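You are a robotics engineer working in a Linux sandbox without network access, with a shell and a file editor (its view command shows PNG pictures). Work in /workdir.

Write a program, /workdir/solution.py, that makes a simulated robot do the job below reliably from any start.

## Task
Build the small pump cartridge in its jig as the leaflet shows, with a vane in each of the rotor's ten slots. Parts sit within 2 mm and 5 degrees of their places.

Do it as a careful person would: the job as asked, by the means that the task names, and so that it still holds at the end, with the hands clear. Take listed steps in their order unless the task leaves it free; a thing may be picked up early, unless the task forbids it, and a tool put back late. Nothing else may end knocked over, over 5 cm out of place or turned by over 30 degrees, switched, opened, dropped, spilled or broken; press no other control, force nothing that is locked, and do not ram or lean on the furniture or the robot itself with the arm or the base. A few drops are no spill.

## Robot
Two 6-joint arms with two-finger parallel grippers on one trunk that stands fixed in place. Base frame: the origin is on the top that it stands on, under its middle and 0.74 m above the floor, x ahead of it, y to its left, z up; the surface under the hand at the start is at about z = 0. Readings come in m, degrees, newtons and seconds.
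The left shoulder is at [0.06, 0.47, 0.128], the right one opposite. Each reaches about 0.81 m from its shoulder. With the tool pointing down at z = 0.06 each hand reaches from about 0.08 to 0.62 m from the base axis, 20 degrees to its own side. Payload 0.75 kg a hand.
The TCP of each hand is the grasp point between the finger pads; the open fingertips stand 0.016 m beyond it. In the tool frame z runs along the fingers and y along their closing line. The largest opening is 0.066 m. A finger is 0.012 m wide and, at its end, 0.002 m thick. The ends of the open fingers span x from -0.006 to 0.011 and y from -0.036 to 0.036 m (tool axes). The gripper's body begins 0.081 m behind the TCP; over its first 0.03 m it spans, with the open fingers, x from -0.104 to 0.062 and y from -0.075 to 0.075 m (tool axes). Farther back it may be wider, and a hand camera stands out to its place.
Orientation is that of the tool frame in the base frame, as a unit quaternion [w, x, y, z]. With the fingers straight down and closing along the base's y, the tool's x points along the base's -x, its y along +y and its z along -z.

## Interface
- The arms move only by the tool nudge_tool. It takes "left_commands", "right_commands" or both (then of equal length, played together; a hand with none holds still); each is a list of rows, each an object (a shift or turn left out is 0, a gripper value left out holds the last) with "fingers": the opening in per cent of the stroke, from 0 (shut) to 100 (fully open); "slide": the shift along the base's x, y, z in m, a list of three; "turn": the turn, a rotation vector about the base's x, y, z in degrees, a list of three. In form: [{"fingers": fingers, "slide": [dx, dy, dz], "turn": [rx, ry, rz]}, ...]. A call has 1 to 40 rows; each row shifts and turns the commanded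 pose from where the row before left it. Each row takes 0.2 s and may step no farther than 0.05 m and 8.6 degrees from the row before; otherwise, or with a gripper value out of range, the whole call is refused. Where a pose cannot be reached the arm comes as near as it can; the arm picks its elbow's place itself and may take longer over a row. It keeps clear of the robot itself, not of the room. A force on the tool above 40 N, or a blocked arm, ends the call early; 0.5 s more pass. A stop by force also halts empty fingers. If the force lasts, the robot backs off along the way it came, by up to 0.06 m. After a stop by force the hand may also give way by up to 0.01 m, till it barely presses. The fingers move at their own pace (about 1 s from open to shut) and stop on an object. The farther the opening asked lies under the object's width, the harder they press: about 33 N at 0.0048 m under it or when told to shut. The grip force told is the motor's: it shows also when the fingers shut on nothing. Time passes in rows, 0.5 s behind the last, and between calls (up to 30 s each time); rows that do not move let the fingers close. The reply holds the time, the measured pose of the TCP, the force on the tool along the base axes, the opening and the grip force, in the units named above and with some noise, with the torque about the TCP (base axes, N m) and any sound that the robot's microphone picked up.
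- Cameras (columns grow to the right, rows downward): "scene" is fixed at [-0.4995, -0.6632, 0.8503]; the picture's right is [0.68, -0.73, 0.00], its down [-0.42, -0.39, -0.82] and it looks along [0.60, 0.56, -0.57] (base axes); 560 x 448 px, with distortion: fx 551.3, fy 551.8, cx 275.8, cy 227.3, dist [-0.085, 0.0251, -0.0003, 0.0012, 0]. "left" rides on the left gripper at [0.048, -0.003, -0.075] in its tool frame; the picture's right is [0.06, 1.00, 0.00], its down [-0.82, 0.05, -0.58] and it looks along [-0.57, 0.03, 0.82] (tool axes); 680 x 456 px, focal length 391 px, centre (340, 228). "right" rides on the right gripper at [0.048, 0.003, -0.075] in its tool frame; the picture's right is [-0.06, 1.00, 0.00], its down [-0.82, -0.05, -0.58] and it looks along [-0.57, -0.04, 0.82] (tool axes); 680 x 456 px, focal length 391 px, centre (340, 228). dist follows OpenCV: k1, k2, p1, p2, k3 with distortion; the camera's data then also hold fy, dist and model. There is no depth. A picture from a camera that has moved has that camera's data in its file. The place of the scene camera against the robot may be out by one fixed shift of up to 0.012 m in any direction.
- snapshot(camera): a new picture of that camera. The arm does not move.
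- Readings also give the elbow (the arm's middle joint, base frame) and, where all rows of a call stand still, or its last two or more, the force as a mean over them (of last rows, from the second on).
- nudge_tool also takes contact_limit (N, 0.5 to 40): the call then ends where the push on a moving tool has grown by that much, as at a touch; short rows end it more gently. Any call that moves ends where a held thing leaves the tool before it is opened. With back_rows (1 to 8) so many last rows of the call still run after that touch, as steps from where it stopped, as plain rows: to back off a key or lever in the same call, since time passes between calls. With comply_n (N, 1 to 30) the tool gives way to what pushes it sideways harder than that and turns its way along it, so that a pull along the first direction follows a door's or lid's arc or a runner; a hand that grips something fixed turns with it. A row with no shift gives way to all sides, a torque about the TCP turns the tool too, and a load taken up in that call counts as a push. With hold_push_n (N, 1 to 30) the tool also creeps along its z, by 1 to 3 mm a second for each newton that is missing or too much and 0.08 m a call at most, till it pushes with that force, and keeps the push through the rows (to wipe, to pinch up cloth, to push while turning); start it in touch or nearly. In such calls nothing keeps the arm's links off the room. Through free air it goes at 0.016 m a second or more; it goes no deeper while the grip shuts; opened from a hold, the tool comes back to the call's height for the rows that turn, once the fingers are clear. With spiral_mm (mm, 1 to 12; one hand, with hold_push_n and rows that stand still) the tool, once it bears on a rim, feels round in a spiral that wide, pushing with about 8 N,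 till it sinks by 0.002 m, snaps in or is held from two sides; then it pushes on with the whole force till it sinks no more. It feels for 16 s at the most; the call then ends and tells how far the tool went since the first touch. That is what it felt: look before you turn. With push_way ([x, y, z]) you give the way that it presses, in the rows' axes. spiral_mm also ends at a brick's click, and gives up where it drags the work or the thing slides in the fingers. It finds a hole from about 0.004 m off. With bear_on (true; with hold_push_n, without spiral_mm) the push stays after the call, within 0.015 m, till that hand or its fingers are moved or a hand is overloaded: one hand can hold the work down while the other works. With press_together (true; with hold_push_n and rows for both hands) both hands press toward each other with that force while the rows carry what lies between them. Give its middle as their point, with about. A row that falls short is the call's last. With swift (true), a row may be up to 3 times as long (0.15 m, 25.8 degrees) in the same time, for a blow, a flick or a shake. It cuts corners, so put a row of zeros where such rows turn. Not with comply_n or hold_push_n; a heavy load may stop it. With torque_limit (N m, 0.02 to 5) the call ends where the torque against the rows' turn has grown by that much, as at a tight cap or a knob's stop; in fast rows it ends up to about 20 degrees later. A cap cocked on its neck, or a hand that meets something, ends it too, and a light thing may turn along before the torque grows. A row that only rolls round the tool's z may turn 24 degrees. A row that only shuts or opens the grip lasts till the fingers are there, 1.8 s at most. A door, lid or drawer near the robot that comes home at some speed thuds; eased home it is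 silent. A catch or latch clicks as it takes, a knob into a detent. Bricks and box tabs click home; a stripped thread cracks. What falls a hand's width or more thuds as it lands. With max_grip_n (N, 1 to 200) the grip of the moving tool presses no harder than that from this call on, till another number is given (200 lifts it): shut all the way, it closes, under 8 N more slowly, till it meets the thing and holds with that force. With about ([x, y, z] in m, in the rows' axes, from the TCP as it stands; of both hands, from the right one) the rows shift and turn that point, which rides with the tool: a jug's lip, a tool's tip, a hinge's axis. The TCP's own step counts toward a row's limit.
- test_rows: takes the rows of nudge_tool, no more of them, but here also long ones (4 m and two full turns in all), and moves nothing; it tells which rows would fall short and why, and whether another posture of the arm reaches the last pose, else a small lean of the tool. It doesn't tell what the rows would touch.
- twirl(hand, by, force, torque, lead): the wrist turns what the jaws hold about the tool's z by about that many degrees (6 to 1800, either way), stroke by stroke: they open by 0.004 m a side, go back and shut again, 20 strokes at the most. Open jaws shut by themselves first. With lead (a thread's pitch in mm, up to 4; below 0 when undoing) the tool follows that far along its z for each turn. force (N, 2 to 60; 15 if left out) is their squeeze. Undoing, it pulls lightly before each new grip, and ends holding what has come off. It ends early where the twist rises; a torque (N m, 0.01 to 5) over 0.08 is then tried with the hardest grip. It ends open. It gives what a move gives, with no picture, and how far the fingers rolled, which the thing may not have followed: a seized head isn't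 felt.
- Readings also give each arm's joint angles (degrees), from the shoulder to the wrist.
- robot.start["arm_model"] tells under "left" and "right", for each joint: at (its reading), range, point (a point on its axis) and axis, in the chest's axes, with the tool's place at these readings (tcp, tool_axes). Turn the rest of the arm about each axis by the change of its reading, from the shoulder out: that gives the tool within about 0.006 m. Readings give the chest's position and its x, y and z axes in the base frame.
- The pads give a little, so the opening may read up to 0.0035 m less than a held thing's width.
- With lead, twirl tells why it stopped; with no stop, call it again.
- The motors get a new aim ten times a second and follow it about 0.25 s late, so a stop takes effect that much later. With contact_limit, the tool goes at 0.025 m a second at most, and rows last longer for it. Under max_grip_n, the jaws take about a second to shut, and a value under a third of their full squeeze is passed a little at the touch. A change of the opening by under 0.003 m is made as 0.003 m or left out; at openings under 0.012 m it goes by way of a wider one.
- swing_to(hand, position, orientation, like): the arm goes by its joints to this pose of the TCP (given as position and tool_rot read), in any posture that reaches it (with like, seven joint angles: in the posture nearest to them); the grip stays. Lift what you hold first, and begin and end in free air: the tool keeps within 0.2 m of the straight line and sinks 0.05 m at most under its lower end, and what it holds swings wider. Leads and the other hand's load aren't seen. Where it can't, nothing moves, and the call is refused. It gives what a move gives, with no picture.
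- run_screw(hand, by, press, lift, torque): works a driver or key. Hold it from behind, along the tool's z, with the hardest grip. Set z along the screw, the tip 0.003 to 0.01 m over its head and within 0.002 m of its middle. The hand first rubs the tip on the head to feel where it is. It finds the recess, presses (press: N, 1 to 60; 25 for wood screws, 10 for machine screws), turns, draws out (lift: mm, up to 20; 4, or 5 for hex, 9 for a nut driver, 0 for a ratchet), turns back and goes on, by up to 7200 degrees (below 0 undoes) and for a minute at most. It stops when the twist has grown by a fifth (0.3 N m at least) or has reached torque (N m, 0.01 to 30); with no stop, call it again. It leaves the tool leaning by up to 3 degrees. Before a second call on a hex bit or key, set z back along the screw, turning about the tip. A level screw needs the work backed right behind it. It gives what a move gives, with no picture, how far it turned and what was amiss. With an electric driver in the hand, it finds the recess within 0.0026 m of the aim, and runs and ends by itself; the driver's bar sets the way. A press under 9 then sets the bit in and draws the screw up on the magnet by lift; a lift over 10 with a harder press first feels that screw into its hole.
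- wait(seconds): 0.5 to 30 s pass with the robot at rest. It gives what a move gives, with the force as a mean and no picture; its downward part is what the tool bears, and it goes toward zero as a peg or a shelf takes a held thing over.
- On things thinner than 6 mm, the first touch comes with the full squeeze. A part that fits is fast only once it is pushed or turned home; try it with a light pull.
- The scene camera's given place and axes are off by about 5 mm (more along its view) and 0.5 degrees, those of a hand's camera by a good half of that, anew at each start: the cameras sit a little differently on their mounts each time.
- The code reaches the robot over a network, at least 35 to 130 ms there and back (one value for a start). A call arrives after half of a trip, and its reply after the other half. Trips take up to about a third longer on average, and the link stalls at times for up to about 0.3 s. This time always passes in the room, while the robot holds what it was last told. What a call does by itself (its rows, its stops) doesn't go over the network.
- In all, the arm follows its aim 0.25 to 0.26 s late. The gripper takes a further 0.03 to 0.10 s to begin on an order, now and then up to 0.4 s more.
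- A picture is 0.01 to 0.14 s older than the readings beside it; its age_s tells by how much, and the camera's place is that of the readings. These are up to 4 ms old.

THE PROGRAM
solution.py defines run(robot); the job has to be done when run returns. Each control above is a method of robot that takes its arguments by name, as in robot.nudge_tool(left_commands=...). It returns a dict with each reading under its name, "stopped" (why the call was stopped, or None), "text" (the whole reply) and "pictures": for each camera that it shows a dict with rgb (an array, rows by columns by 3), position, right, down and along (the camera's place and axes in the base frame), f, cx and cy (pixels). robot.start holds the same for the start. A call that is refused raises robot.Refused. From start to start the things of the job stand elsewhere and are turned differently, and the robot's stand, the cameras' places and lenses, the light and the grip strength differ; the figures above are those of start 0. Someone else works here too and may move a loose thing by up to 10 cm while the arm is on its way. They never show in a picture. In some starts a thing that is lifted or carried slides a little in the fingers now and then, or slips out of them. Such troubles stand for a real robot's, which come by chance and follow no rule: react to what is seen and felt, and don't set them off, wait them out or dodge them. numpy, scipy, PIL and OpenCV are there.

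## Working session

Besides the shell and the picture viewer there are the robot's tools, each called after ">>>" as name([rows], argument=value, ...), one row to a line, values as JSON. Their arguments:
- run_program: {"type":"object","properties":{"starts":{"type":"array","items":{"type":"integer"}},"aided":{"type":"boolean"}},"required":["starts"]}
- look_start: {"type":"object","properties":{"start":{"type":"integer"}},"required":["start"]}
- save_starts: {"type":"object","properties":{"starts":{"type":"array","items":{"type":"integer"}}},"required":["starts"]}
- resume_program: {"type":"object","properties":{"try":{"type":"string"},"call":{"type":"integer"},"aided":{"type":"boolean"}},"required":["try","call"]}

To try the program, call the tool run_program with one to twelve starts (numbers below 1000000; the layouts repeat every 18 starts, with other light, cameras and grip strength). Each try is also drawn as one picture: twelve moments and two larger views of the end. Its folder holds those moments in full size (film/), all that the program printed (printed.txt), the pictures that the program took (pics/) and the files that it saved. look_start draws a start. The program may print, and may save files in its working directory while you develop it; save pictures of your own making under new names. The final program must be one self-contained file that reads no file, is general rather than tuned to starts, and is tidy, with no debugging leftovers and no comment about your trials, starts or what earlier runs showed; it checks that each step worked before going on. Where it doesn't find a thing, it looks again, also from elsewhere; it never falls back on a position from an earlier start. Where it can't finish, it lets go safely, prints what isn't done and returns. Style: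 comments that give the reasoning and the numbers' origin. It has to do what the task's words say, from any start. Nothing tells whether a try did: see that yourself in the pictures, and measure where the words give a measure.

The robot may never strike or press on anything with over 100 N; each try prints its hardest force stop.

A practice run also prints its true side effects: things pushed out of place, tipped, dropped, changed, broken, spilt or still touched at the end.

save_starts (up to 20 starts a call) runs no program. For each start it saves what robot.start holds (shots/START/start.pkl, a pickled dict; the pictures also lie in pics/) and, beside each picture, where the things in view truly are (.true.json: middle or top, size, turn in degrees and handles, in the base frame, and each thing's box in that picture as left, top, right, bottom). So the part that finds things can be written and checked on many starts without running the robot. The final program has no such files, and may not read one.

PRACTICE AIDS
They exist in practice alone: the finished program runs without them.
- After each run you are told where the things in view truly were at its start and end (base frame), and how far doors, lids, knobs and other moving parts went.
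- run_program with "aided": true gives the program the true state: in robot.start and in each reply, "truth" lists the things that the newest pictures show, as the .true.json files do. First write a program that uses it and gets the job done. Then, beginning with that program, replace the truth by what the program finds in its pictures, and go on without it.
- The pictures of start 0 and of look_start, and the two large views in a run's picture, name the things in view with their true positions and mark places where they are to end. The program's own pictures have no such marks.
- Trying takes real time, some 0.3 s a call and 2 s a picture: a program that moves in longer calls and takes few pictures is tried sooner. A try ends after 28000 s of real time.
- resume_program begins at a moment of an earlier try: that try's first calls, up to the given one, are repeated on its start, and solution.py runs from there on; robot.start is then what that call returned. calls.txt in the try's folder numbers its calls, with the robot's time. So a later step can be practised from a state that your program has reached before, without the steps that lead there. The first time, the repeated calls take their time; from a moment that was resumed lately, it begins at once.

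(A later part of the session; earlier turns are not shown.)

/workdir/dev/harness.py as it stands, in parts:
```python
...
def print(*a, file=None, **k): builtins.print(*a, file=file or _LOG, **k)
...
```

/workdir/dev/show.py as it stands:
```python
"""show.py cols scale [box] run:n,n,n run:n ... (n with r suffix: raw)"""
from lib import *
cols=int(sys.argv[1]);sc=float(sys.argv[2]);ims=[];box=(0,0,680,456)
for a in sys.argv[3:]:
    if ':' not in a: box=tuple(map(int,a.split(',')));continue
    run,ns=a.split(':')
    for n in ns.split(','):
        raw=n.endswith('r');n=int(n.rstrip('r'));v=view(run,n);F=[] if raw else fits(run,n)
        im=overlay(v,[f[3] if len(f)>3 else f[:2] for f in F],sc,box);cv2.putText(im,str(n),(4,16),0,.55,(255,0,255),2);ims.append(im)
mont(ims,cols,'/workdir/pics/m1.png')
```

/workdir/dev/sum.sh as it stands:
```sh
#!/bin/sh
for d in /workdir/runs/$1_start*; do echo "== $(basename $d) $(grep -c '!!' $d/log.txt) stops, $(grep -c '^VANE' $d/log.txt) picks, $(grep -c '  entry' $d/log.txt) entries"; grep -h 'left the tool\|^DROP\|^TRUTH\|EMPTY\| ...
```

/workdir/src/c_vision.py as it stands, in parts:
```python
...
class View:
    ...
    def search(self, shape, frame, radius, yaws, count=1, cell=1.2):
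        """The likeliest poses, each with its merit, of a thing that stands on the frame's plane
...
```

```bash
cd /workdir; dev/sum.sh 030 | cut -c1-200; tail -22 runs/030_start83/log.txt | cut -c1-200
```

```text
== 030_start40 0 stops, 10 picks, 13 entries
 1 The rotor: it is no longer where it was.
 1 EMPTY 10
 1 STATION right (-90, -1, array([16.42, 17.73, 19.97, 22.14, 22.24, 16.38, 16.5 , 18.01, 20.6 , 23.  ]))
 1 EMPTY 0
 1 SQUARE 1.8
 1 The pump cartridge is built.
 1 DONE time 981.1 34.711482535
== 030_start55 0 stops, 11 picks, 15 entries
 1 EMPTY 10
 1 STATION right (-90, 1, array([18.82, 20.75, 22.71, 35.73, 47.8 , 15.36, 17.4 , 22.49, 26.75, 30.78]))
 1 The vanes: its pocket is empty.
 1 EMPTY 5
 1 STATION right (-90, 1, array([19.28, 20.36, 23.11, 29.6 , 46.15, 16.07, 17.69, 18.54, 27.01, 31.2 ]))
 1 EMPTY 1
 1 STATION right (-90, 1, array([19.17, 19.79, 22.98, 29.15, 45.06, 16.05, 17.21, 18.42, 26.65, 30.88]))
 1 EMPTY 0
 1 SQUARE 1.0
 1 The pump cartridge is built.
 1 DONE time 1120.8 43.055955688
== 030_start57 0 stops, 10 picks, 13 entries
 1 EMPTY 10
 1 STATION left (90, -1, array([28.26, 29.04, 29.73, 30.34, 30.91, 23.59, 24.45, 25.19, 25.84, 26.45]))
 1 EMPTY 0
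 1 SQUARE -0.8
 1 The pump cartridge is built.
 1 DONE time 810.3 23.046411005
== 030_start67 1 stops, 10 picks, 14 entries
 1 EMPTY 10
 1 STATION right (-90, 1, array([17.36, 17.04, 16.68, 16.42, 16.33, 16.8 , 16.48, 16.15, 15.91, 15.78]))
 1 EMPTY 0
 1 The cover: stopped in row 1 (left hand): the force on the tool passed its limit at 40 N (the readings are from after the stop); the commanded pose is 
 1 SQUARE 1.3
 1 The pump cartridge is built.
 1 DONE time 970.3 38.716565285
== 030_start73 0 stops, 10 picks, 17 entries
 1 EMPTY 10
 1 STATION right (-90, 1, array([19.02, 20.72, 22.92, 35.84, 48.16, 15.63, 17.59, 22.65, 26.97, 31.04]))
 1 EMPTY 0
 1 SQUARE 0.4
 1 The pump cartridge is built.
 1 DONE time 1037.5 28.719579894
== 030_start74 30 stops, 13 picks, 13 entries
 1 The rotor: it is no longer where it was.
 1 The rotor: no arm reaches both it and the jig.
 1 EMPTY 10
 1 STATION left (90, -1, array([46.43, 31.79, 25.2 , 21.27, 22.17, 43.9 , 29.44, 27.87, 22.46, 23.42]))
 1 The vanes: the left arm does not get there.
 1 EMPTY 1
 1 STATION left (90, -1, array([206.45,  32.25,  25.69,  21.97,  22.88,  52.64,  29.95,  28.33,  23.1 ,  24.1 ]))
 1 The vanes: the left arm does not get there.
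 1 EMPTY 1
 1 STATION left (90, -1, array([365.69,  31.62,  25.01,  21.29,  22.21,  51.91,  29.28,  27.66,  22.5 ,  23.45]))
 1 The vanes: the left arm does not get there.
 1 EMPTY 1
 1 STATION left (90, -1, array([525.07,  29.39,  26.15,  21.51,  20.71,  49.09,  25.23,  24.22,  23.38,  22.63]))
 1 EMPTY 0
 1 SQUARE 1.5
 1 The pump cartridge is built.
 1 DONE time 1159.0 67.551373967
== 030_start79 0 stops, 22 picks, 11 entries
 1 EMPTY 10
 1 STATION left (90, -1, array([47.69, 38.56, 30.8 , 23.88, 21.02, 41.44, 29.74, 25.09, 20.54, 41.49]))
 1 The vanes: the left arm cannot reach [148. -47.  79.].
 1 EMPTY 2
 1 STATION left (90, -1, array([50.46, 41.43, 31.88, 27.  , 21.15, 44.18, 32.66, 25.67, 22.26, 19.79]))
 1 The vanes: the left arm cannot reach [149. -48.  80.].
 1 EMPTY 2
 1 STATION left (90, -1, array([50.27, 41.22, 31.66, 26.76, 21.04, 44.01, 32.46, 25.47, 22.15, 20.66]))
 1 The vanes: the left arm cannot reach [149. -47.  79.].
 1 EMPTY 2
 1 STATION left (90, -1, array([50.37, 41.32, 31.77, 26.81, 21.14, 44.07, 32.51, 25.53, 22.25, 19.82]))
 1 The vanes: the left arm cannot reach [149. -48.  80.].
 1 EMPTY 2
 1 STATION left (90, -1, array([50.25, 41.2 , 31.65, 26.67, 21.12, 43.94, 32.38, 25.4 , 22.23, 19.87]))
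 1 The vanes: the left arm cannot reach [149. -48.  79.].
 1 EMPTY 2
 1 STATION left (90, -1, array([46.78, 37.73, 28.17, 24.96, 21.32, 41.63, 29.48, 22.91, 20.36, 19.33]))
 1 The vanes: the left arm cannot reach [148. -48.  79.].
 1 EMPTY 2
 1 STATION left (90, -1, array([50.23, 41.18, 31.62, 26.74, 21.11, 44.01, 32.43, 25.47, 22.22, 19.78]))
 1 The vanes: the left arm cannot reach [149. -47.  79.].
 1 EMPTY 2
 1 STATION left (90, -1, array([50.47, 41.42, 31.86, 26.87, 21.08, 44.15, 32.64, 25.6 , 22.19, 19.7 ]))
 1 The vanes: the left arm cannot reach [149. -47.  80.].
 1 EMPTY 2
 1 STATION left (90, -1, array([50.03, 40.97, 31.42, 26.51, 21.09, 43.8 , 32.2 , 25.25, 22.2 , 21.11]))
 1 The vanes: the left arm cannot reach [149. -48.  79.].
 1 EMPTY 2
 1 STATION left (90, -1, array([50.38, 41.33, 31.76, 26.78, 21.08, 44.07, 32.56, 25.52, 22.19, 19.77]))
 1 The vanes: the left arm cannot reach [149. -47.  79.].
 1 EMPTY 2
 1 STATION left (90, -1, array([50.21, 41.16, 31.6 , 26.62, 21.11, 43.89, 32.38, 25.35, 22.22, 20.8 ]))
 1 The vanes: the left arm cannot reach [149. -48.  79.].
 1 EMPTY 2
 1 STATION left (90, -1, array([50.12, 41.07, 31.51, 26.59, 21.12, 43.9 , 32.34, 25.34, 22.23, 19.79]))
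 1 The vanes: the left arm cannot reach [149. -48.  79.].
 1 EMPTY 2
 1 STATION left (90, -1, array([49.98, 40.94, 31.39, 26.5 , 21.06, 43.72, 32.17, 25.2 , 22.17, 21.24]))
 1 The vanes: the left arm cannot reach [149. -48.  79.].
 1 EMPTY 2
 1 STATION left (90, -1, array([50.35, 41.29, 31.72, 26.76, 21.08, 44.09, 32.54, 25.52, 22.19, 20.29]))
 1 The vanes: the left arm cannot reach [149. -47.  79.].
 1 Not done: the vanes, the cover, setting the plate square, as 2 of the slots could not be filled.
 1 DONE time 1472.9 115.709532385
== 030_start83 0 stops, 0 picks, 2 entries
 1 EMPTY 10
 1 The vanes: the right camera does not show the jig well.
 1     try: _run(robot);print('DONE time',DEV['b'].active.reply['time_s'],time.process_time())
 1 TypeError: 'NoneType' object is not subscriptable
    steps[0][1]()
    ~~~~~~~~~~~^^
  File "solution.py", line 1897, in _fit_vanes
    def _fit_vanes(self): _fv(self);self.active.play([]);save_state(self,'vaned')
                          ~~~^^^^^^
  File "solution.py", line 1770, in fit_vanes
    self.count_slots(self.active)
    ~~~~~~~~~~~~~~~~^^^^^^^^^^^^^
  File "solution.py", line 1438, in count_slots
    if self.see_rotor(view):
       ~~~~~~~~~~~~~~^^^^^^
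  File "solution.py", line 1416, in see_rotor
    if not self.see_jig(view, others):
           ~~~~~~~~~~~~^^^^^^^^^^^^^^
  File "solution.py", line 1106, in see_jig
    shape, jig = self.stack(["rotor"] if "ring" in self.built else []), upright(self.active.jig)
                                                                        ~~~~~~~^^^^^^^^^^^^^^^^^
  File "solution.py", line 96, in upright
    return level(T[:3, 3], yaw_of(T))
                 ~^^^^^^^
TypeError: 'NoneType' object is not subscriptable
```

```bash
cd /workdir && awk '/^EMPTY 10/{c=1} c' runs/030_start83/log.txt | head -14 | cut -c1-200; echo; grep -n "^The\|^PLAN\|^{\|RELAY\|^VANE\|!!" runs/030_start74/log.txt | cut -c1-220 | head -70; grep -B6 -A3 "pocket is empty" runs/030_start55/log.txt | cut -c1-200; grep -B8 -A8 "^The cover" runs/030_start67/log.txt | cut -c1-200
```

```text
EMPTY 10
 v29 find jig (269.3 138.0 -1.0 y-1.3 t2.3) sc 0.61 n651
 v30 find jig (279.7 144.4 1.2 y-0.1 t1.4) sc 0.54 n629
 v31 find jig (279.9 144.4 1.6 y-0.6 t1.5) sc 0.54 n621
 v32 find jig (279.4 144.8 1.8 y-2.7 t1.4) sc 0.54 n649
 v33 find jig (279.9 146.4 1.0 y-3.1 t0.9) sc 0.47 n561
The vanes: the right camera does not show the jig well.
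 v34 find block (244.6 -19.0 2.2 y-3.5 t0.3) sc 0.80 n270
 v35 find block (244.4 -18.2 1.3 y-3.6 t0.4) sc 0.91 n182
 v35 fit vane (222.0 -77.1 5.5 y-3.8 t0.3) sc 0.72 n78
 v35 fit vane (223.7 -47.2 5.4 y-3.1 t0.3) sc 0.68 n80
 v35 fit vane (225.5 -17.2 5.4 y-3.5 t0.5) sc 0.70 n84
 v35 fit vane (227.3 12.6 5.2 y-3.9 t0.5) sc 0.62 n94
 v35 fit vane (229.4 42.6 5.1 y-4.0 t0.3) sc 0.65 n90

3:{'mast': '(0.0 0.0 0.0 y0.0 t0.0)', 'jig': '(268.6 160.8 4.7 y-1.6 t0.0)', 'block': '(303.2 -5.6 -4.3 y-2.8 t0.0)', 'cover': '(276.0 348.6 0.1 y-0.2 t0.0)', 'rotor': '(58.6 191.3 1.0 y18.9 t0.0)', 'ring': '(427.4 475.8
10:PLAN rotor 22.886872524943694 left 378.0 lean 32.0
12:The rotor: it is no longer where it was.
35:The rotor: no arm reaches both it and the jig.
102:{'mast': '(0.0 0.0 0.0 y0.0 t0.0)', 'jig': '(276.8 149.6 0.3 y-0.6 t0.0)', 'block': '(303.2 -5.6 -4.3 y-2.8 t0.0)', 'cover': '(276.0 348.6 0.1 y-0.2 t0.0)', 'rotor': '(147.6 169.3 -2.0 y13.7 t0.0)', 'ring': '(427.4 4
103:PLAN rotor 12.554937404923884 left 378.0 lean 10.000000000000028
132:PLAN ring 47.8625957840664 left 0 lean 0.0
201:VANE Move(cost=np.float64(22.411765914311776), number=3, side=180, lean=-22, slot=np.float64(72.0), facing=180, turn=np.float64(-35.02159431734114)) 89
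220:VANE Move(cost=np.float64(18.98072256871594), number=4, side=180, lean=-22, slot=np.float64(108.0), facing=180, turn=np.float64(-36.74413018653803)) 91
239:VANE Move(cost=np.float64(21.349149680951342), number=9, side=180, lean=-15, slot=np.float64(144.0), facing=180, turn=np.float64(-36.354635343018)) 90
258:VANE Move(cost=np.float64(24.29808756326835), number=8, side=180, lean=-8, slot=np.float64(180.0), facing=180, turn=np.float64(-37.38116768294367)) 91
277:VANE Move(cost=np.float64(22.86607434147933), number=2, side=180, lean=-8, slot=np.float64(216.0), facing=180, turn=np.float64(-35.737572143536624)) 90
296:VANE Move(cost=np.float64(24.40119026155302), number=7, side=0, lean=-22, slot=np.float64(252.0), facing=180, turn=np.float64(-35.96855086788048)) 90
314:VANE Move(cost=np.float64(26.064186261946993), number=6, side=0, lean=-22, slot=np.float64(288.0), facing=180, turn=np.float64(-36.26097160288964)) 450
333:VANE Move(cost=np.float64(31.28137423706181), number=1, side=0, lean=-8, slot=np.float64(324.0), facing=180, turn=np.float64(-37.194956865143496)) 451
337: !! t683.8 left row 5 (row 5: the arm is stretched; short by 0.007 m and 0.0 degrees) {} (300.1 -52.2 161.9)
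353:VANE Move(cost=np.float64(45.74890277154379), number=0, side=0, lean=-22, slot=np.float64(0.0), facing=180, turn=np.float64(-37.25900163151141)) 91
354: !! t724.2 left row 31 (row 31: the arm is stretched; short by 0.006 m and 3.0 degrees) {} (281.8 -64.9 153.3)
372:VANE Move(cost=np.float64(51.49156871124441), number=5, side=0, lean=-34, slot=np.float64(36.0), facing=180, turn=np.float64(0.0)) 91
373: !! t785.6 left row 39 (row 39: the arm would meet the robot's body; short by 0.011 m and 0.0 degrees) {} (301.1 -77.5 154.3)
374: !! t786.3 left row 1 (row 1: the arm would meet the robot's body; short by 0.008 m and 1.0 degrees) {} (301.1 -77.5 154.2)
375: !! t787.1 left row 1 (row 1: the arm would meet the robot's body; short by 0.008 m and 1.0 degrees) {} (301.0 -77.5 154.1)
376: !! t787.9 left row 1 (row 1: the arm would meet the robot's body; short by 0.008 m and 1.0 degrees) {} (301.0 -77.5 154.0)
377:The vanes: the left arm does not get there.
378: !! t790.5 left row 1 (row 1: the arm would meet the robot's body; short by 0.005 m and 1.0 degrees) {} (300.9 -77.8 154.4)
437:VANE Move(cost=np.float64(55.287459623875506), number=5, side=0, lean=-34, slot=np.float64(36.0), facing=180, turn=np.float64(0.0)) 92
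438: !! t858.5 left row 14 (row 14: the arm is stretched; short by 0.003 m and 3.0 degrees) {} (353.7 -3.7 155.7)
439: !! t865.3 left row 31 (row 31: the arm would meet the robot's body; short by 0.005 m and 0.0 degrees) {} (298.6 -73.7 104.0)
440: !! t866.1 left row 1 (row 1: the arm would meet the robot's body; short by 0.004 m and 1.0 degrees) {} (298.0 -73.4 102.1)
441: !! t867.0 left row 1 (row 1: the arm would meet the robot's body; short by 0.006 m and 2.0 degrees) {} (297.9 -73.1 101.8)
442:The vanes: the left arm does not get there.
501:VANE Move(cost=np.float64(54.53631040867484), number=5, side=0, lean=-34, slot=np.float64(36.0), facing=180, turn=np.float64(0.0)) 92
502: !! t941.6 left row 21 (row 21: the arm is stretched; short by 0.004 m and 3.0 degrees) {} (337.6 -25.6 158.2)
503: !! t946.6 left row 22 (row 22: the arm would meet the robot's body; short by 0.017 m and 0.0 degrees) {} (300.8 -77.8 131.1)
504: !! t947.4 left row 1 (row 1: the arm would meet the robot's body; short by 0.003 m and 0.0 degrees) {} (301.2 -78.1 127.2)
505: !! t948.4 left row 2 (row 2: the arm would meet the robot's body; short by 0.007 m and 1.0 degrees) {} (301.2 -78.1 127.0)
506:The vanes: the left arm does not get there.
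507: !! t951.0 left row 1 (row 1: the arm would meet the robot's body; short by 0.004 m and 1.0 degrees) {} (301.0 -78.3 126.6)
520: !! t966.4 left stopped in row 6 (left hand): the force on the tool passed its limit at 40 N (the readings are from after the stop); the commanded pose is now the measured one {} (277.4 -13.2 143.7)
521: !! t972.3 left stopped in row 20 (left hand): the force on the tool passed its limit at 40 N (the readings are from after the stop); the commanded pose is now the measured one {} (337.5 11.3 142.1)
522: !! t975.3 left stopped in row 6 (left hand): the force on the tool passed its limit at 40 N (the readings are from after the stop); the commanded pose is now the measured one {} (346.1 16.0 142.2)
523: !! t976.4 left row 3 (row 3: the arm is stretched; short by 0.004 m and 0.0 degrees) {} (346.1 15.3 143.7)
524: !! t977.9 left stopped in row 5 (left hand): the force on the tool passed its limit at 40 N (the readings are from after the stop); the commanded pose is now the measured one {} (351.0 19.8 140.8)
525: !! t979.1 left row 3 (row 3: the arm is stretched; short by 0.004 m and 0.0 degrees) {} (351.8 18.5 144.2)
526: !! t980.3 left stopped in row 4 (left hand): the force on the tool passed its limit at 40 N (the readings are from after the stop); the commanded pose is now the measured one {} (345.0 26.8 130.5)
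527: !! t981.4 left row 3 (row 3: the arm is stretched; short by 0.006 m and 0.0 degrees) {} (346.8 23.6 138.9)
528: !! t983.0 left stopped in row 6 (left hand): the force on the tool passed its limit at 40 N (the readings are from after the stop); the commanded pose is now the measured one {} (347.6 28.2 135.6)
529: !! t984.2 left row 3 (row 3: the arm is stretched; short by 0.005 m and 0.0 degrees) {} (348.1 28.5 136.2)
530: !! t985.8 left stopped in row 6 (left hand): the force on the tool passed its limit at 40 N (the readings are from after the stop); the commanded pose is now the measured one {} (347.5 29.6 134.6)
531: !! t987.2 left row 3 (row 3: joint 5 at its end (1 is at the shoulder); short by 0.005 m and 0.0 degrees) {} (346.8 30.7 135.3)
532: !! t989.0 left stopped in row 7 (left hand): the force on the tool passed its limit at 40 N (the readings are from after the stop); the commanded pose is now the measured one {} (349.8 32.0 138.0)
533: !! t990.4 left row 4 (row 4: joint 5 at its end (1 is at the shoulder); short by 0.006 m and 0.0 degrees) {} (348.9 33.5 139.9)
578:VANE Move(cost=np.float64(50.14241757351452), number=5, side=0, lean=-34, slot=np.float64(36.0), facing=180, turn=np.float64(0.0)) 92
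628:PLAN cover 6.583318820167163 left 0 lean 0.0
668:The pump cartridge is built.
   slot 252.0 125 95
   slot 288.0 24 85
   slot 324.0 34 105
VANE Move(cost=np.float64(27.47089997759001), number=1, side=180, lean=-34, slot=np.float64(72.0), facing=180, turn=np.float64(35.99633635299486)) -90
 v53 find block (120.0 -11.3 1.5 y-2.7 t0.2) sc 0.73 n131
 v53 fit vane (99.8 -40.4 5.4 y177.7 t0.2) sc 0.27 n84
The vanes: its pocket is empty.
 v54 find block (118.5 -11.8 0.8 y-2.9 t0.6) sc 0.77 n295
 v55 find block (118.9 -11.3 0.8 y-2.9 t0.6) sc 0.77 n263
 v55 fit vane (97.0 -70.3 5.2 y-2.9 t0.6) sc 0.00 n0
  feel [-1.5  0. ] [ 1.87  0.63 -5.95 -0.15 -1.69 -0.15] [-13.7  21.2   9.4]
  feel [-1.5  0. ] [ 1.8   0.5  -6.21 -0.37 -1.75 -0.18] [-14.4  21.8  10.2]
  feel [-1.5  0. ] [ 1.8   0.38 -6.56 -0.55 -1.92 -0.21] [-14.9  21.7  10.4]
  sink 5.4 5.4 (259.3 48.8 101.7) [-14.9  21.7  10.4]
  sink 5.0 0.0 (259.6 48.6 101.3) [-9.1 15.8 17.9]
  sink 3.8 -5.0 (260.1 48.4 100.0) [-10.8  17.9  22.6]
  sink -0.4 -8.8 (260.7 49.7 95.9) [-11.8  19.5  23.9]
 !! t900.3 left stopped in row 1 (left hand): the force on the tool passed its limit at 40 N (the readings are from after the stop); the commanded pose is now the measured one {} (262.9 47.9 95.8)
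The cover: stopped in row 1 (left hand): the force on the tool passed its limit at 40 N (the readings are from after the stop); the commanded pose is now the measured one.
 v74 find cover (238.6 12.4 -0.7 y-41.3 t0.2) sc 0.14 n289
 v74 find cover (261.0 50.3 66.1 y-1.7 t0.7) sc 0.61 n315
 v74 find cover (260.9 50.4 66.0 y-1.9 t1.2) sc 0.60 n315
 v74 find cover (260.8 50.3 65.9 y-1.6 t0.4) sc 0.61 n315
 v74 find cover (260.9 50.4 66.0 y-1.8 t1.0) sc 0.61 n315
 v74 find cover (260.9 50.3 66.0 y-1.7 t0.7) sc 0.61 n315
 v74 find cover (271.7 49.4 84.7 y70.6 t9.7) sc 0.17 n307
 v74 find cover (266.6 30.1 76.4 y28.5 t16.1) sc 0.15 n285
```

```bash
cd /workdir && grep -h "fit vane" runs/030_start*/log.txt | awk '$0!~/n0$/' > /dev/null; python3 - <<'E'
import glob,re,numpy as np
R=[]
for d in sorted(glob.glob('runs/030_start*')+glob.glob('runs/029_start*')):
    L=open(d+'/log.txt').read().split('\n')
    for i,l in enumerate(L):
        if l.startswith('VANE'):
            m=[x for x in L[i+1:i+6] if 'fit vane' in x][:1]
            if m: R.append((float(re.search(r'sc (\S+)',m[0])[1]),re.search(r' n(\d+)',m[0])[1],re.search(r'lean.(-?\d+)',l)[1],d[5:],m[0].split()[0]))
R.sort();print(len(R),R[:25]);print(np.histogram([r[0] for r in R],np.arange(0,1.01,.1))[0])
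E
python3 dev/show.py 2 2 170,130,510,456 030_start55:53
```

```text
195 [(0.02, '85', '-15', '029_start40', 'v92'), (0.1, '82', '-22', '029_start40', 'v83'), (0.27, '84', '-34', '030_start55', 'v53'), (0.33, '50', '-41', '029_start55', 'v53'), (0.45, '94', '-22', '029_start40', 'v103'), (0.5, '79', '-34', '030_start79', 'v118'), (0.5, '79', '-34', '030_start79', 'v158'), (0.5, '81', '0', '029_start65', 'v51'), (0.5, '82', '-8', '029_start65', 'v39'), (0.51, '79', '-34', '030_start79', 'v70'), (0.51, '79', '-34', '030_start79', 'v86'), (0.52, '79', '-34', '030_start79', 'v110'), (0.52, '82', '-8', '029_start65', 'v42'), (0.53, '79', '-34', '030_start79', 'v102'), (0.53, '79', '-34', '030_start79', 'v126'), (0.53, '79', '-34', '030_start79', 'v134'), (0.53, '79', '-34', '030_start79', 'v94'), (0.53, '94', '-22', '030_start40', 'v67'), (0.54, '79', '-34', '030_start79', 'v62'), (0.54, '79', '-34', '030_start79', 'v78'), (0.55, '81', '-15', '029_start65', 'v36'), (0.55, '82', '-8', '029_start65', 'v67'), (0.57, '79', '-34', '030_start79', 'v142'), (0.57, '79', '-34', '030_start79', 'v150'), (0.58, '83', '-22', '029_start64', 'v54')]
[ 1  1  1  1  1 26 81 82  1  0]
```

```bash
cd /workdir && cat dev/show.py; python3 dev/show.py 1 2 030_start55:53
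```

```text
"""show.py cols scale [box] run:n,n,n run:n ... (n with r suffix: raw)"""
from lib import *
cols=int(sys.argv[1]);sc=float(sys.argv[2]);ims=[];box=(0,0,680,456)
for a in sys.argv[3:]:
    if ':' not in a: box=tuple(map(int,a.split(',')));continue
    run,ns=a.split(':')
    for n in ns.split(','):
        raw=n.endswith('r');n=int(n.rstrip('r'));v=view(run,n);F=[] if raw else fits(run,n)
        im=overlay(v,[f[3] if len(f)>3 else f[:2] for f in F],sc,box);cv2.putText(im,str(n),(4,16),0,.55,(255,0,255),2);ims.append(im)
mont(ims,cols,'/workdir/pics/m1.png')
```

View /workdir/pics/m1.png

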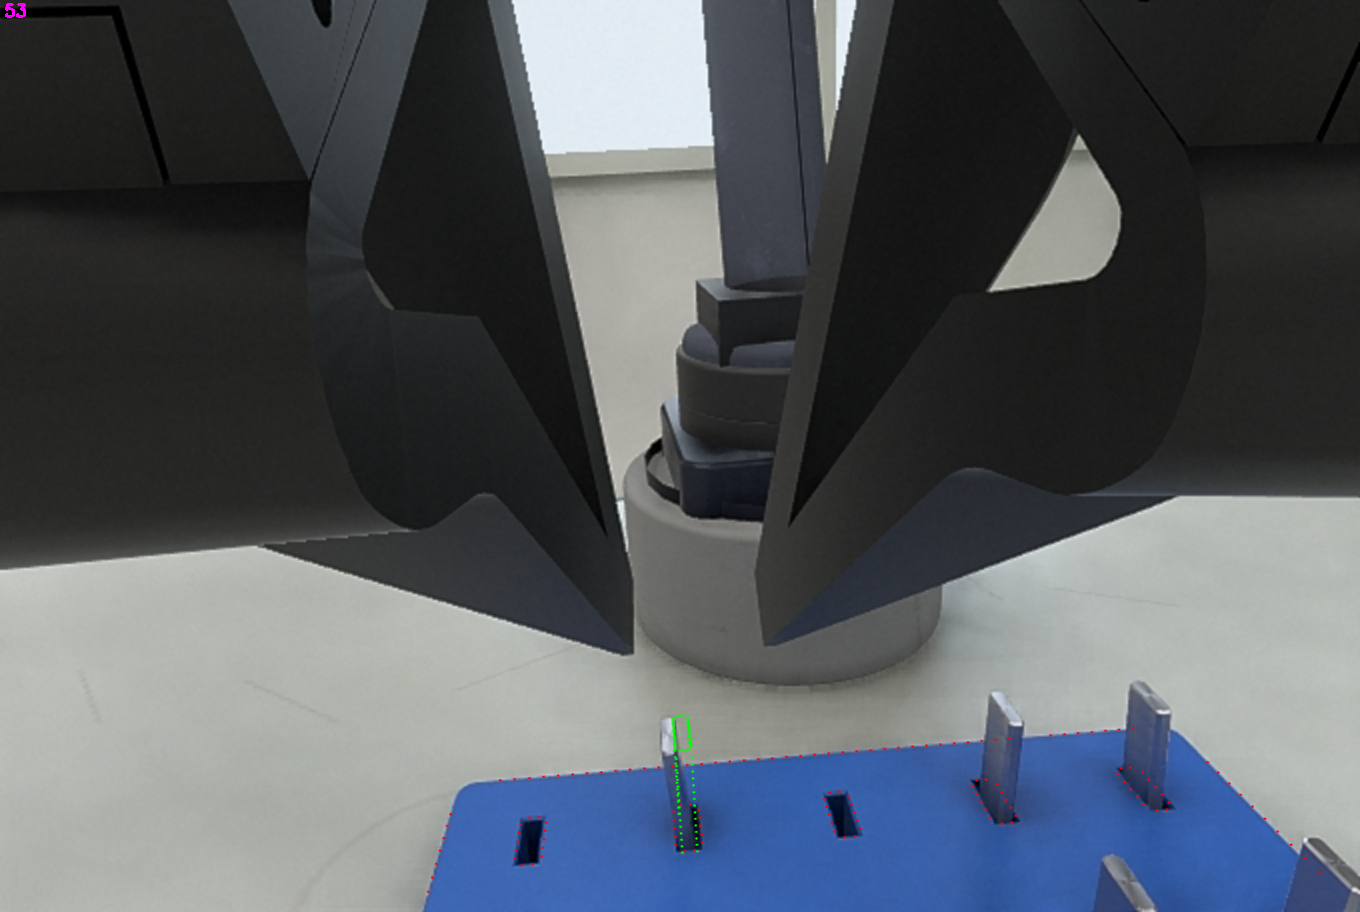

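```bash
cd /workdir && wc -l src/*.py && cat src/a_head.py src/b_shapes.py
```

```text
  132 src/a_head.py
  205 src/b_shapes.py
  208 src/c_vision.py
  283 src/d_arm.py
  142 src/e_bench.py
  336 src/f_parts.py
  295 src/g_vanes.py
  183 src/h_strays.py
   23 src/i_run.py
 1807 total
"""Builds the small pump cartridge: rotor, cam ring, ten vanes, inlet cover.

Lengths are in mm and angles in degrees; poses are 4x4 matrices in the base frame.
"""
import copy
from collections import namedtuple
from contextlib import contextmanager
from itertools import product

import cv2
import numpy as np
from scipy.optimize import least_squares
from scipy.spatial.transform import Rotation

UP = np.array([0.0, 0.0, 1.0])


class Trouble(Exception):
    """A step that could not be done."""


class Slip(Trouble):
    """What a hand held has left it."""


class Halt(Trouble):
    """A move was ended by force. The command then falls back to where the arm is, and a loaded arm sags."""


@contextmanager
def tolerating(subject):
    """Tells what went wrong and goes on, so that the caller can try again."""
    try:
        yield
    except Trouble as trouble:
        print(f"{subject}: {trouble}.")


# ---------------------------------------------------------------- poses

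def rot(vector):
    """Rotation matrix of a rotation vector in degrees."""
    return cv2.Rodrigues(np.radians(np.asarray(vector, float)))[0]


def rotvec(matrix):
    return Rotation.from_matrix(matrix[:3, :3]).as_rotvec(degrees=True)


def pose(place=(0, 0, 0), axes=None):
    T = np.eye(4)
    T[:3, 3] = place
    if axes is not None:
        T[:3, :3] = axes
    return T


def level(place, yaw):
    """An upright pose."""
    return pose(place, rot(UP * yaw))


def inv(T):
    return pose(-T[:3, :3].T @ T[:3, 3], T[:3, :3].T)


def apply(T, points):
    return np.asarray(points, float) @ T[:3, :3].T + T[:3, 3]


def nudged(T, twist):
    """T shifted by twist[:3] and turned about its own origin by twist[3:], along the outer axes."""
    return pose(T[:3, 3] + twist[:3], rot(twist[3:]) @ T[:3, :3])


def twist_to(T, goal):
    """The twist with which nudged() takes T to goal."""
    return np.r_[goal[:3, 3] - T[:3, 3], rotvec(goal[:3, :3] @ T[:3, :3].T)]


def raised(T, height):
    return pose(T[:3, 3] + UP * height, T[:3, :3])


def at_height(T, height):
    return raised(T, height - T[2, 3])


def backed(T, height):
    """A tool pose drawn back along the fingers till it is that much higher. However the tool
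    leans, what lay between them then stays in its camera's picture."""
    return T @ pose(UP * height / T[2, 2])


def upright(T):
    return level(T[:3, 3], yaw_of(T))


def yaw_of(T):
    return np.degrees(np.arctan2(T[1, 0] - T[0, 1], T[0, 0] + T[1, 1]))


def tilt_of(T):
    return np.degrees(np.arccos(np.clip(T[2, 2], -1, 1)))


def wrap(angle, period=360.0):
    return (angle + period / 2) % period - period / 2


def polar(radius, angle, z=0.0):
    return np.array([radius * np.cos(np.radians(angle)), radius * np.sin(np.radians(angle)), z])


def bearing(vector):
    return np.degrees(np.arctan2(vector[1], vector[0]))


def norm(vector):
    return float(np.linalg.norm(vector))


def unit(vectors):
    return vectors / np.maximum(np.linalg.norm(vectors, axis=-1, keepdims=True), 1e-9)


def pointing_down(yaw, lean=0.0):
    """Tool axes with the fingers down. The camera then looks along the bearing yaw;
    a positive lean swings the fingertips back under it, so that it looks more steeply."""
    return rot(UP * yaw) @ rot([0, 180 + lean, 0])



# ---------------------------------------------------------------- what the things look like
# All sizes were measured in close pictures from many sides. Each thing has its origin in
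# the middle of its underside; x runs through the dowel pins (or their holes, or a slot).

JIG_TOP = 14.0
PLATE_TOP = 32.0
SHAFT_TOP = 73.0
PIN_TOP = 75.0
PIN_X = 38.8
BODY = 34.0                       # height of the rotor, the ring and the vanes
STACK_TOP = PLATE_TOP + BODY
ROTOR_RADIUS = 31.0
SLOT_PITCH = 36.0
SLOT_FOOT = 20.7                  # radius at which a slot begins
RING_RADIUS = 46.0
RING_BORE = (31.7, 34.5)          # half axes of the cam
BOSS_RADIUS, BOSS_TOP = 18.3, 28.0
VANE_WIDTH, VANE_THICKNESS = 9.6, 2.8
BLOCK_TOP = 16.0
POCKETS = [np.array([x, y, 4.0]) for x in (-19.0, 19.0) for y in (-60.0, -30.0, 0.0, 30.0, 60.0)]
BOLT_HOLES = [polar(40.0, angle)[:2] for angle in (48, 132, 228, 312)]
PIN_HOLES = [(-PIN_X, 0.0), (PIN_X, 0.0)]
FINGERTIP = np.array([3.5, 0.0, 15.3])   # middle of the pads' end, in the tool frame

# edges: rows of (point, tangent, dark), where dark is 1 if the left side is the darker one,
#     -1 if the right side is, and 0 if that depends on the light
# posts: upright cylinders (x, y, radius, from z, to z), whose outline depends on the viewer
# solid: tells which points lie inside, so that hidden edges are left out
# faces: heights of the edges that are seen from anywhere above, used in searching
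# period: the turn after which the thing looks the same
Shape = namedtuple("Shape", "name edges posts solid faces period")


def cam_radius(angle):
    return 1 / norm(polar(1, angle)[:2] / RING_BORE)


def arc(radius, z, centre=(0, 0), span=(0, 360), dark=0, spacing=2.0):
    """Edge samples on a level circle or ellipse, anticlockwise."""
    a, b = np.broadcast_to(radius, 2)
    count = max(3, int(np.radians(span[1] - span[0]) * a / spacing))
    t = np.radians(span[0] + (span[1] - span[0]) * (np.arange(count) + 0.5) / count)
    points = np.c_[centre[0] + a * np.cos(t), centre[1] + b * np.sin(t), np.full(count, z)]
    return np.c_[points, unit(np.c_[-a * np.sin(t), b * np.cos(t), 0 * t]), np.full(count, dark)]


def line(start, end, dark=0, spacing=2.0):
    start, way = np.array(start, float), np.subtract(end, start)
    count = max(2, int(norm(way) / spacing))
    points = start + np.outer((np.arange(count) + 0.5) / count, way)
    return np.c_[points, np.tile(unit(way), (count, 1)), np.full(count, dark)]


def rectangle(half_x, half_y, z, corner, dark=0, spacing=2.0):
    """The four sides of a level rectangle without its corners, anticlockwise."""
    sides = [line([half_x, corner - half_y, z], [half_x, half_y - corner, z], dark, spacing),
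             line([half_x - corner, half_y, z], [corner - half_x, half_y, z], dark, spacing)]
    return repeated(sides, (0, 180))


def moved(edges, T):
    return np.c_[apply(T, edges[:, :3]), edges[:, 3:6] @ T[:3, :3].T, edges[:, 6]]


def repeated(pieces, angles):
    return np.vstack([moved(np.vstack(pieces), level((0, 0, 0), angle)) for angle in angles])


def in_post(points, radius, top, centre=(0, 0), bottom=-1.0):
    """Solids are kept 0.3 mm small, so that they do not hide their own edges."""
    x, y, z = np.moveaxis(points, -1, 0)
    return (np.hypot(x - centre[0], y - centre[1]) < radius - 0.3) & (z > bottom) & (z < top - 0.3)


def in_box(points, half_x, half_y, top):
    x, y, z = np.moveaxis(points, -1, 0)
    return (abs(x) < half_x - 0.3) & (abs(y) < half_y - 0.3) & (z > 0.3) & (z < top - 0.3)


def plate_shape():
    port = [arc(34.3, PLATE_TOP, span=(25, 65), dark=1), arc(31.3, PLATE_TOP, span=(25, 65), dark=-1),
            arc(1.5, PLATE_TOP, polar(32.8, 64.9), (95, 215), dark=1),
            arc(1.5, PLATE_TOP, polar(32.8, 25.1), (235, 355), dark=1)]
    edges = [arc(45.66, PLATE_TOP, spacing=3), arc(6.24, SHAFT_TOP), repeated(port, (0, 90, 180, 270))]
    edges += [arc(2.08, PLATE_TOP, hole, dark=1, spacing=1.3) for hole in BOLT_HOLES]
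    edges += [arc(1.6, PIN_TOP, pin, spacing=1.2) for pin in PIN_HOLES]
    posts = [(0, 0, 8.64, PLATE_TOP + 3, SHAFT_TOP - 3)]
    posts += [(x, y, 2.41, PLATE_TOP + 3, PIN_TOP - 2) for x, y in PIN_HOLES]

    def solid(p):
        return (in_post(p, RING_RADIUS - 0.3, PLATE_TOP) | in_post(p, 8.4, SHAFT_TOP - 1)
                | in_post(abs(p), 2.2, PIN_TOP - 1, PIN_HOLES[1]))
    return Shape("plate", np.vstack(edges), posts, solid, (PLATE_TOP,), 180)


def foot_shape():
    return Shape("foot", rectangle(51.7, 64.7, JIG_TOP, corner=12), [], lambda p: in_box(p, 51.7, 64.7, JIG_TOP),
                 (JIG_TOP,), 180)


def jig_shape():
    """The plate with the jig's foot. The plate can turn in it, so this is only for finding it."""
    return PLATE._replace(name="jig", edges=np.vstack([PLATE.edges, FOOT.edges[::2]]), faces=(JIG_TOP, PLATE_TOP))


def rotor_shape():
    half = 1.9
    sector = [arc(30.65, BODY, span=(5, 31)), arc(ROTOR_RADIUS, 0, span=(5, 31), spacing=4),
              line([SLOT_FOOT, 1.4, BODY], [SLOT_FOOT, -1.4, BODY], spacing=0.9),
              line([SLOT_FOOT + 0.7, -half, BODY], [30, -half, BODY], spacing=1.2),
              line([30, half, BODY], [SLOT_FOOT + 0.7, half, BODY], spacing=1.2)]
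    edges = np.vstack([arc(9.5, BODY), repeated(sector, np.arange(10) * SLOT_PITCH)])
    return Shape("rotor", edges, [(0, 0, ROTOR_RADIUS, 2, BODY - 2)],
                 lambda p: in_post(p, ROTOR_RADIUS - 0.3, BODY), (BODY,), SLOT_PITCH)


def ring_shape():
    edges = [arc(45.6, BODY, spacing=3), arc(RING_RADIUS, 0, spacing=5),
             arc((32.4, 35.15), BODY, spacing=3), arc(RING_BORE, 0, spacing=5)]
    edges += [arc(2.8, BODY, hole, dark=1, spacing=1.2) for hole in BOLT_HOLES + PIN_HOLES]

    def solid(p):
        in_bore = np.hypot(p[..., 0] / RING_BORE[0], p[..., 1] / RING_BORE[1]) < 1.02
        return in_post(p, RING_RADIUS - 0.3, BODY) & ~in_bore
    return Shape("ring", np.vstack(edges), [(0, 0, RING_RADIUS, 2, BODY - 2)], solid, (BODY,), 180)


def filled_ring_shape():
    """The ring round the rotor: the gap between them is nearly black, and hides the bore's wall."""
    edges = [arc(45.6, BODY, spacing=3), arc(RING_RADIUS, 0, spacing=5), arc((31.9, 34.7), BODY - 0.5, dark=1)]
    edges += [arc(2.4, BODY - 0.4, hole, dark=1, spacing=1.2) for hole in BOLT_HOLES]
    edges += [arc(2.8, BODY, hole, spacing=1.2) for hole in PIN_HOLES]
    return RING._replace(edges=np.vstack(edges), solid=lambda p: in_post(p, RING_RADIUS - 0.3, BODY - 0.8))


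def cover_shape():
    top, notch_x, notch_y = 12.0, 13.8, 34.7
    half = [arc(45.7, top, span=(-70, 70), spacing=3), arc(RING_RADIUS, 0, span=(-70, 70), spacing=5),
            line([-12, notch_y, top], [12, notch_y, top])]
    half += [line([x, notch_y + 0.5, top], [x, 43, top], spacing=1.4) for x in (-notch_x, notch_x)]
    edges = [repeated(half, (0, 180)), arc(BOSS_RADIUS - 0.3, BOSS_TOP, spacing=3),
             arc(BOSS_RADIUS, top, spacing=4), arc(11.0, BOSS_TOP, spacing=3), arc(9.0, BOSS_TOP, spacing=3)]
    edges += [arc(2.8, top, hole, dark=1, spacing=1.2) for hole in BOLT_HOLES + PIN_HOLES]

    def solid(p):
        in_notch = (abs(p[..., 0]) < notch_x + 0.3) & (abs(p[..., 1]) > notch_y - 0.3)
        return in_post(p, RING_RADIUS - 0.3, top) & ~in_notch | in_post(p, BOSS_RADIUS - 0.3, BOSS_TOP)
    return Shape("cover", np.vstack(edges), [(0, 0, BOSS_RADIUS, top + 1, BOSS_TOP - 1)], solid,
                 (top, BOSS_TOP), 180)


def block_shape():
    mouth = rectangle(5.75, 2.5, BLOCK_TOP, corner=0.6)
    edges = [rectangle(36, 77, BLOCK_TOP, corner=7, spacing=3), rectangle(36, 77, 0, corner=7, dark=1, spacing=4)]
    edges += [moved(mouth, pose([x, y, 0])) for x, y, _ in POCKETS]
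    return Shape("block", np.vstack(edges), [], lambda p: in_box(p, 36, 77, BLOCK_TOP), (BLOCK_TOP,), 180)


def vane_shape(length, width):
    x, y = length / 2, width / 2
    edges = [rectangle(x, y, z, corner=0.4, spacing=0.6) for z in (0, BODY)]
    edges += [line([i, j, 1], [i, j, BODY - 1], spacing=1.5) for i in (-x, x) for j in (-y, y)]
    return Shape("vane", np.vstack(edges), [], lambda p: in_box(p, x, y, BODY), (BODY,), 180)


def lying_shape():
    """A vane on its face. Its ends get as many samples as its sides, or any two long edges would pass for it."""
    x, y, top = BODY / 2, VANE_WIDTH / 2 - 0.2, VANE_THICKNESS
    ends = [line([x, 0.6 - y, z], [x, y - 0.6, z], spacing=0.4) for z in (0, top)]
    sides = [line([x - 0.6, y, z], [0.6 - x, y, z], spacing=1.5) for z in (0, top)]
    return Shape("vane", repeated(ends + sides, (0, 180)), [], lambda p: in_box(p, x, y, top), (top,), 180)


def combined(bodies):
    """One shape for upright bodies (shape, pose) that sit on each other, the uppermost last."""
    edges = np.vstack([moved(shape.edges, T) for shape, T in bodies])
    posts = [(*apply(T, [x, y, 0])[:2], radius, low + T[2, 3], high + T[2, 3])
             for shape, T in bodies for x, y, radius, low, high in shape.posts]
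    top, seat = bodies[-1]
    return Shape("jig", edges, posts, lambda p: np.any([shape.solid(apply(inv(T), p)) for shape, T in bodies], 0),
                 tuple(z + seat[2, 3] for z in top.faces), 180)


def finger_corners(opening, side):
    """Corners of a finger's outline as its own camera sees it, in the tool frame."""
    corners = np.array([[-17.93, 4.56, -30.0], [-1.52, 0, 15.3], [8.48, 0, 15.3], [8.48, 1.55, 15.3],
                        [14.39, 15.33, -15.0]])
    return (corners + [0, opening / 2, 0]) * [1, side, 1]


def finger_shape(opening):
    edges = []
    for side in (-1, 1):
        corners = finger_corners(opening, side)
        for a, b, spacing in zip(corners, corners[1:], (1.6, 0.6, 0.5, 1.2)):
            edges.append(line(a + 0.12 * (b - a), b - 0.12 * (b - a), dark=-side, spacing=spacing))
    return Shape("fingers", np.vstack(edges), [], lambda p: np.zeros(p.shape[:-1], bool), (), 360)


PLATE, FOOT, ROTOR, RING, COVER = plate_shape(), foot_shape(), rotor_shape(), ring_shape(), cover_shape()
JIG, FILLED_RING, BLOCK = jig_shape(), filled_ring_shape(), block_shape()
# The fingers close along a vane's y: on its faces, or, where it has to be picked up, on its edges.
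VANE, EDGEWISE = vane_shape(VANE_WIDTH, VANE_THICKNESS), vane_shape(VANE_THICKNESS, VANE_WIDTH)
LYING = lying_shape()
```

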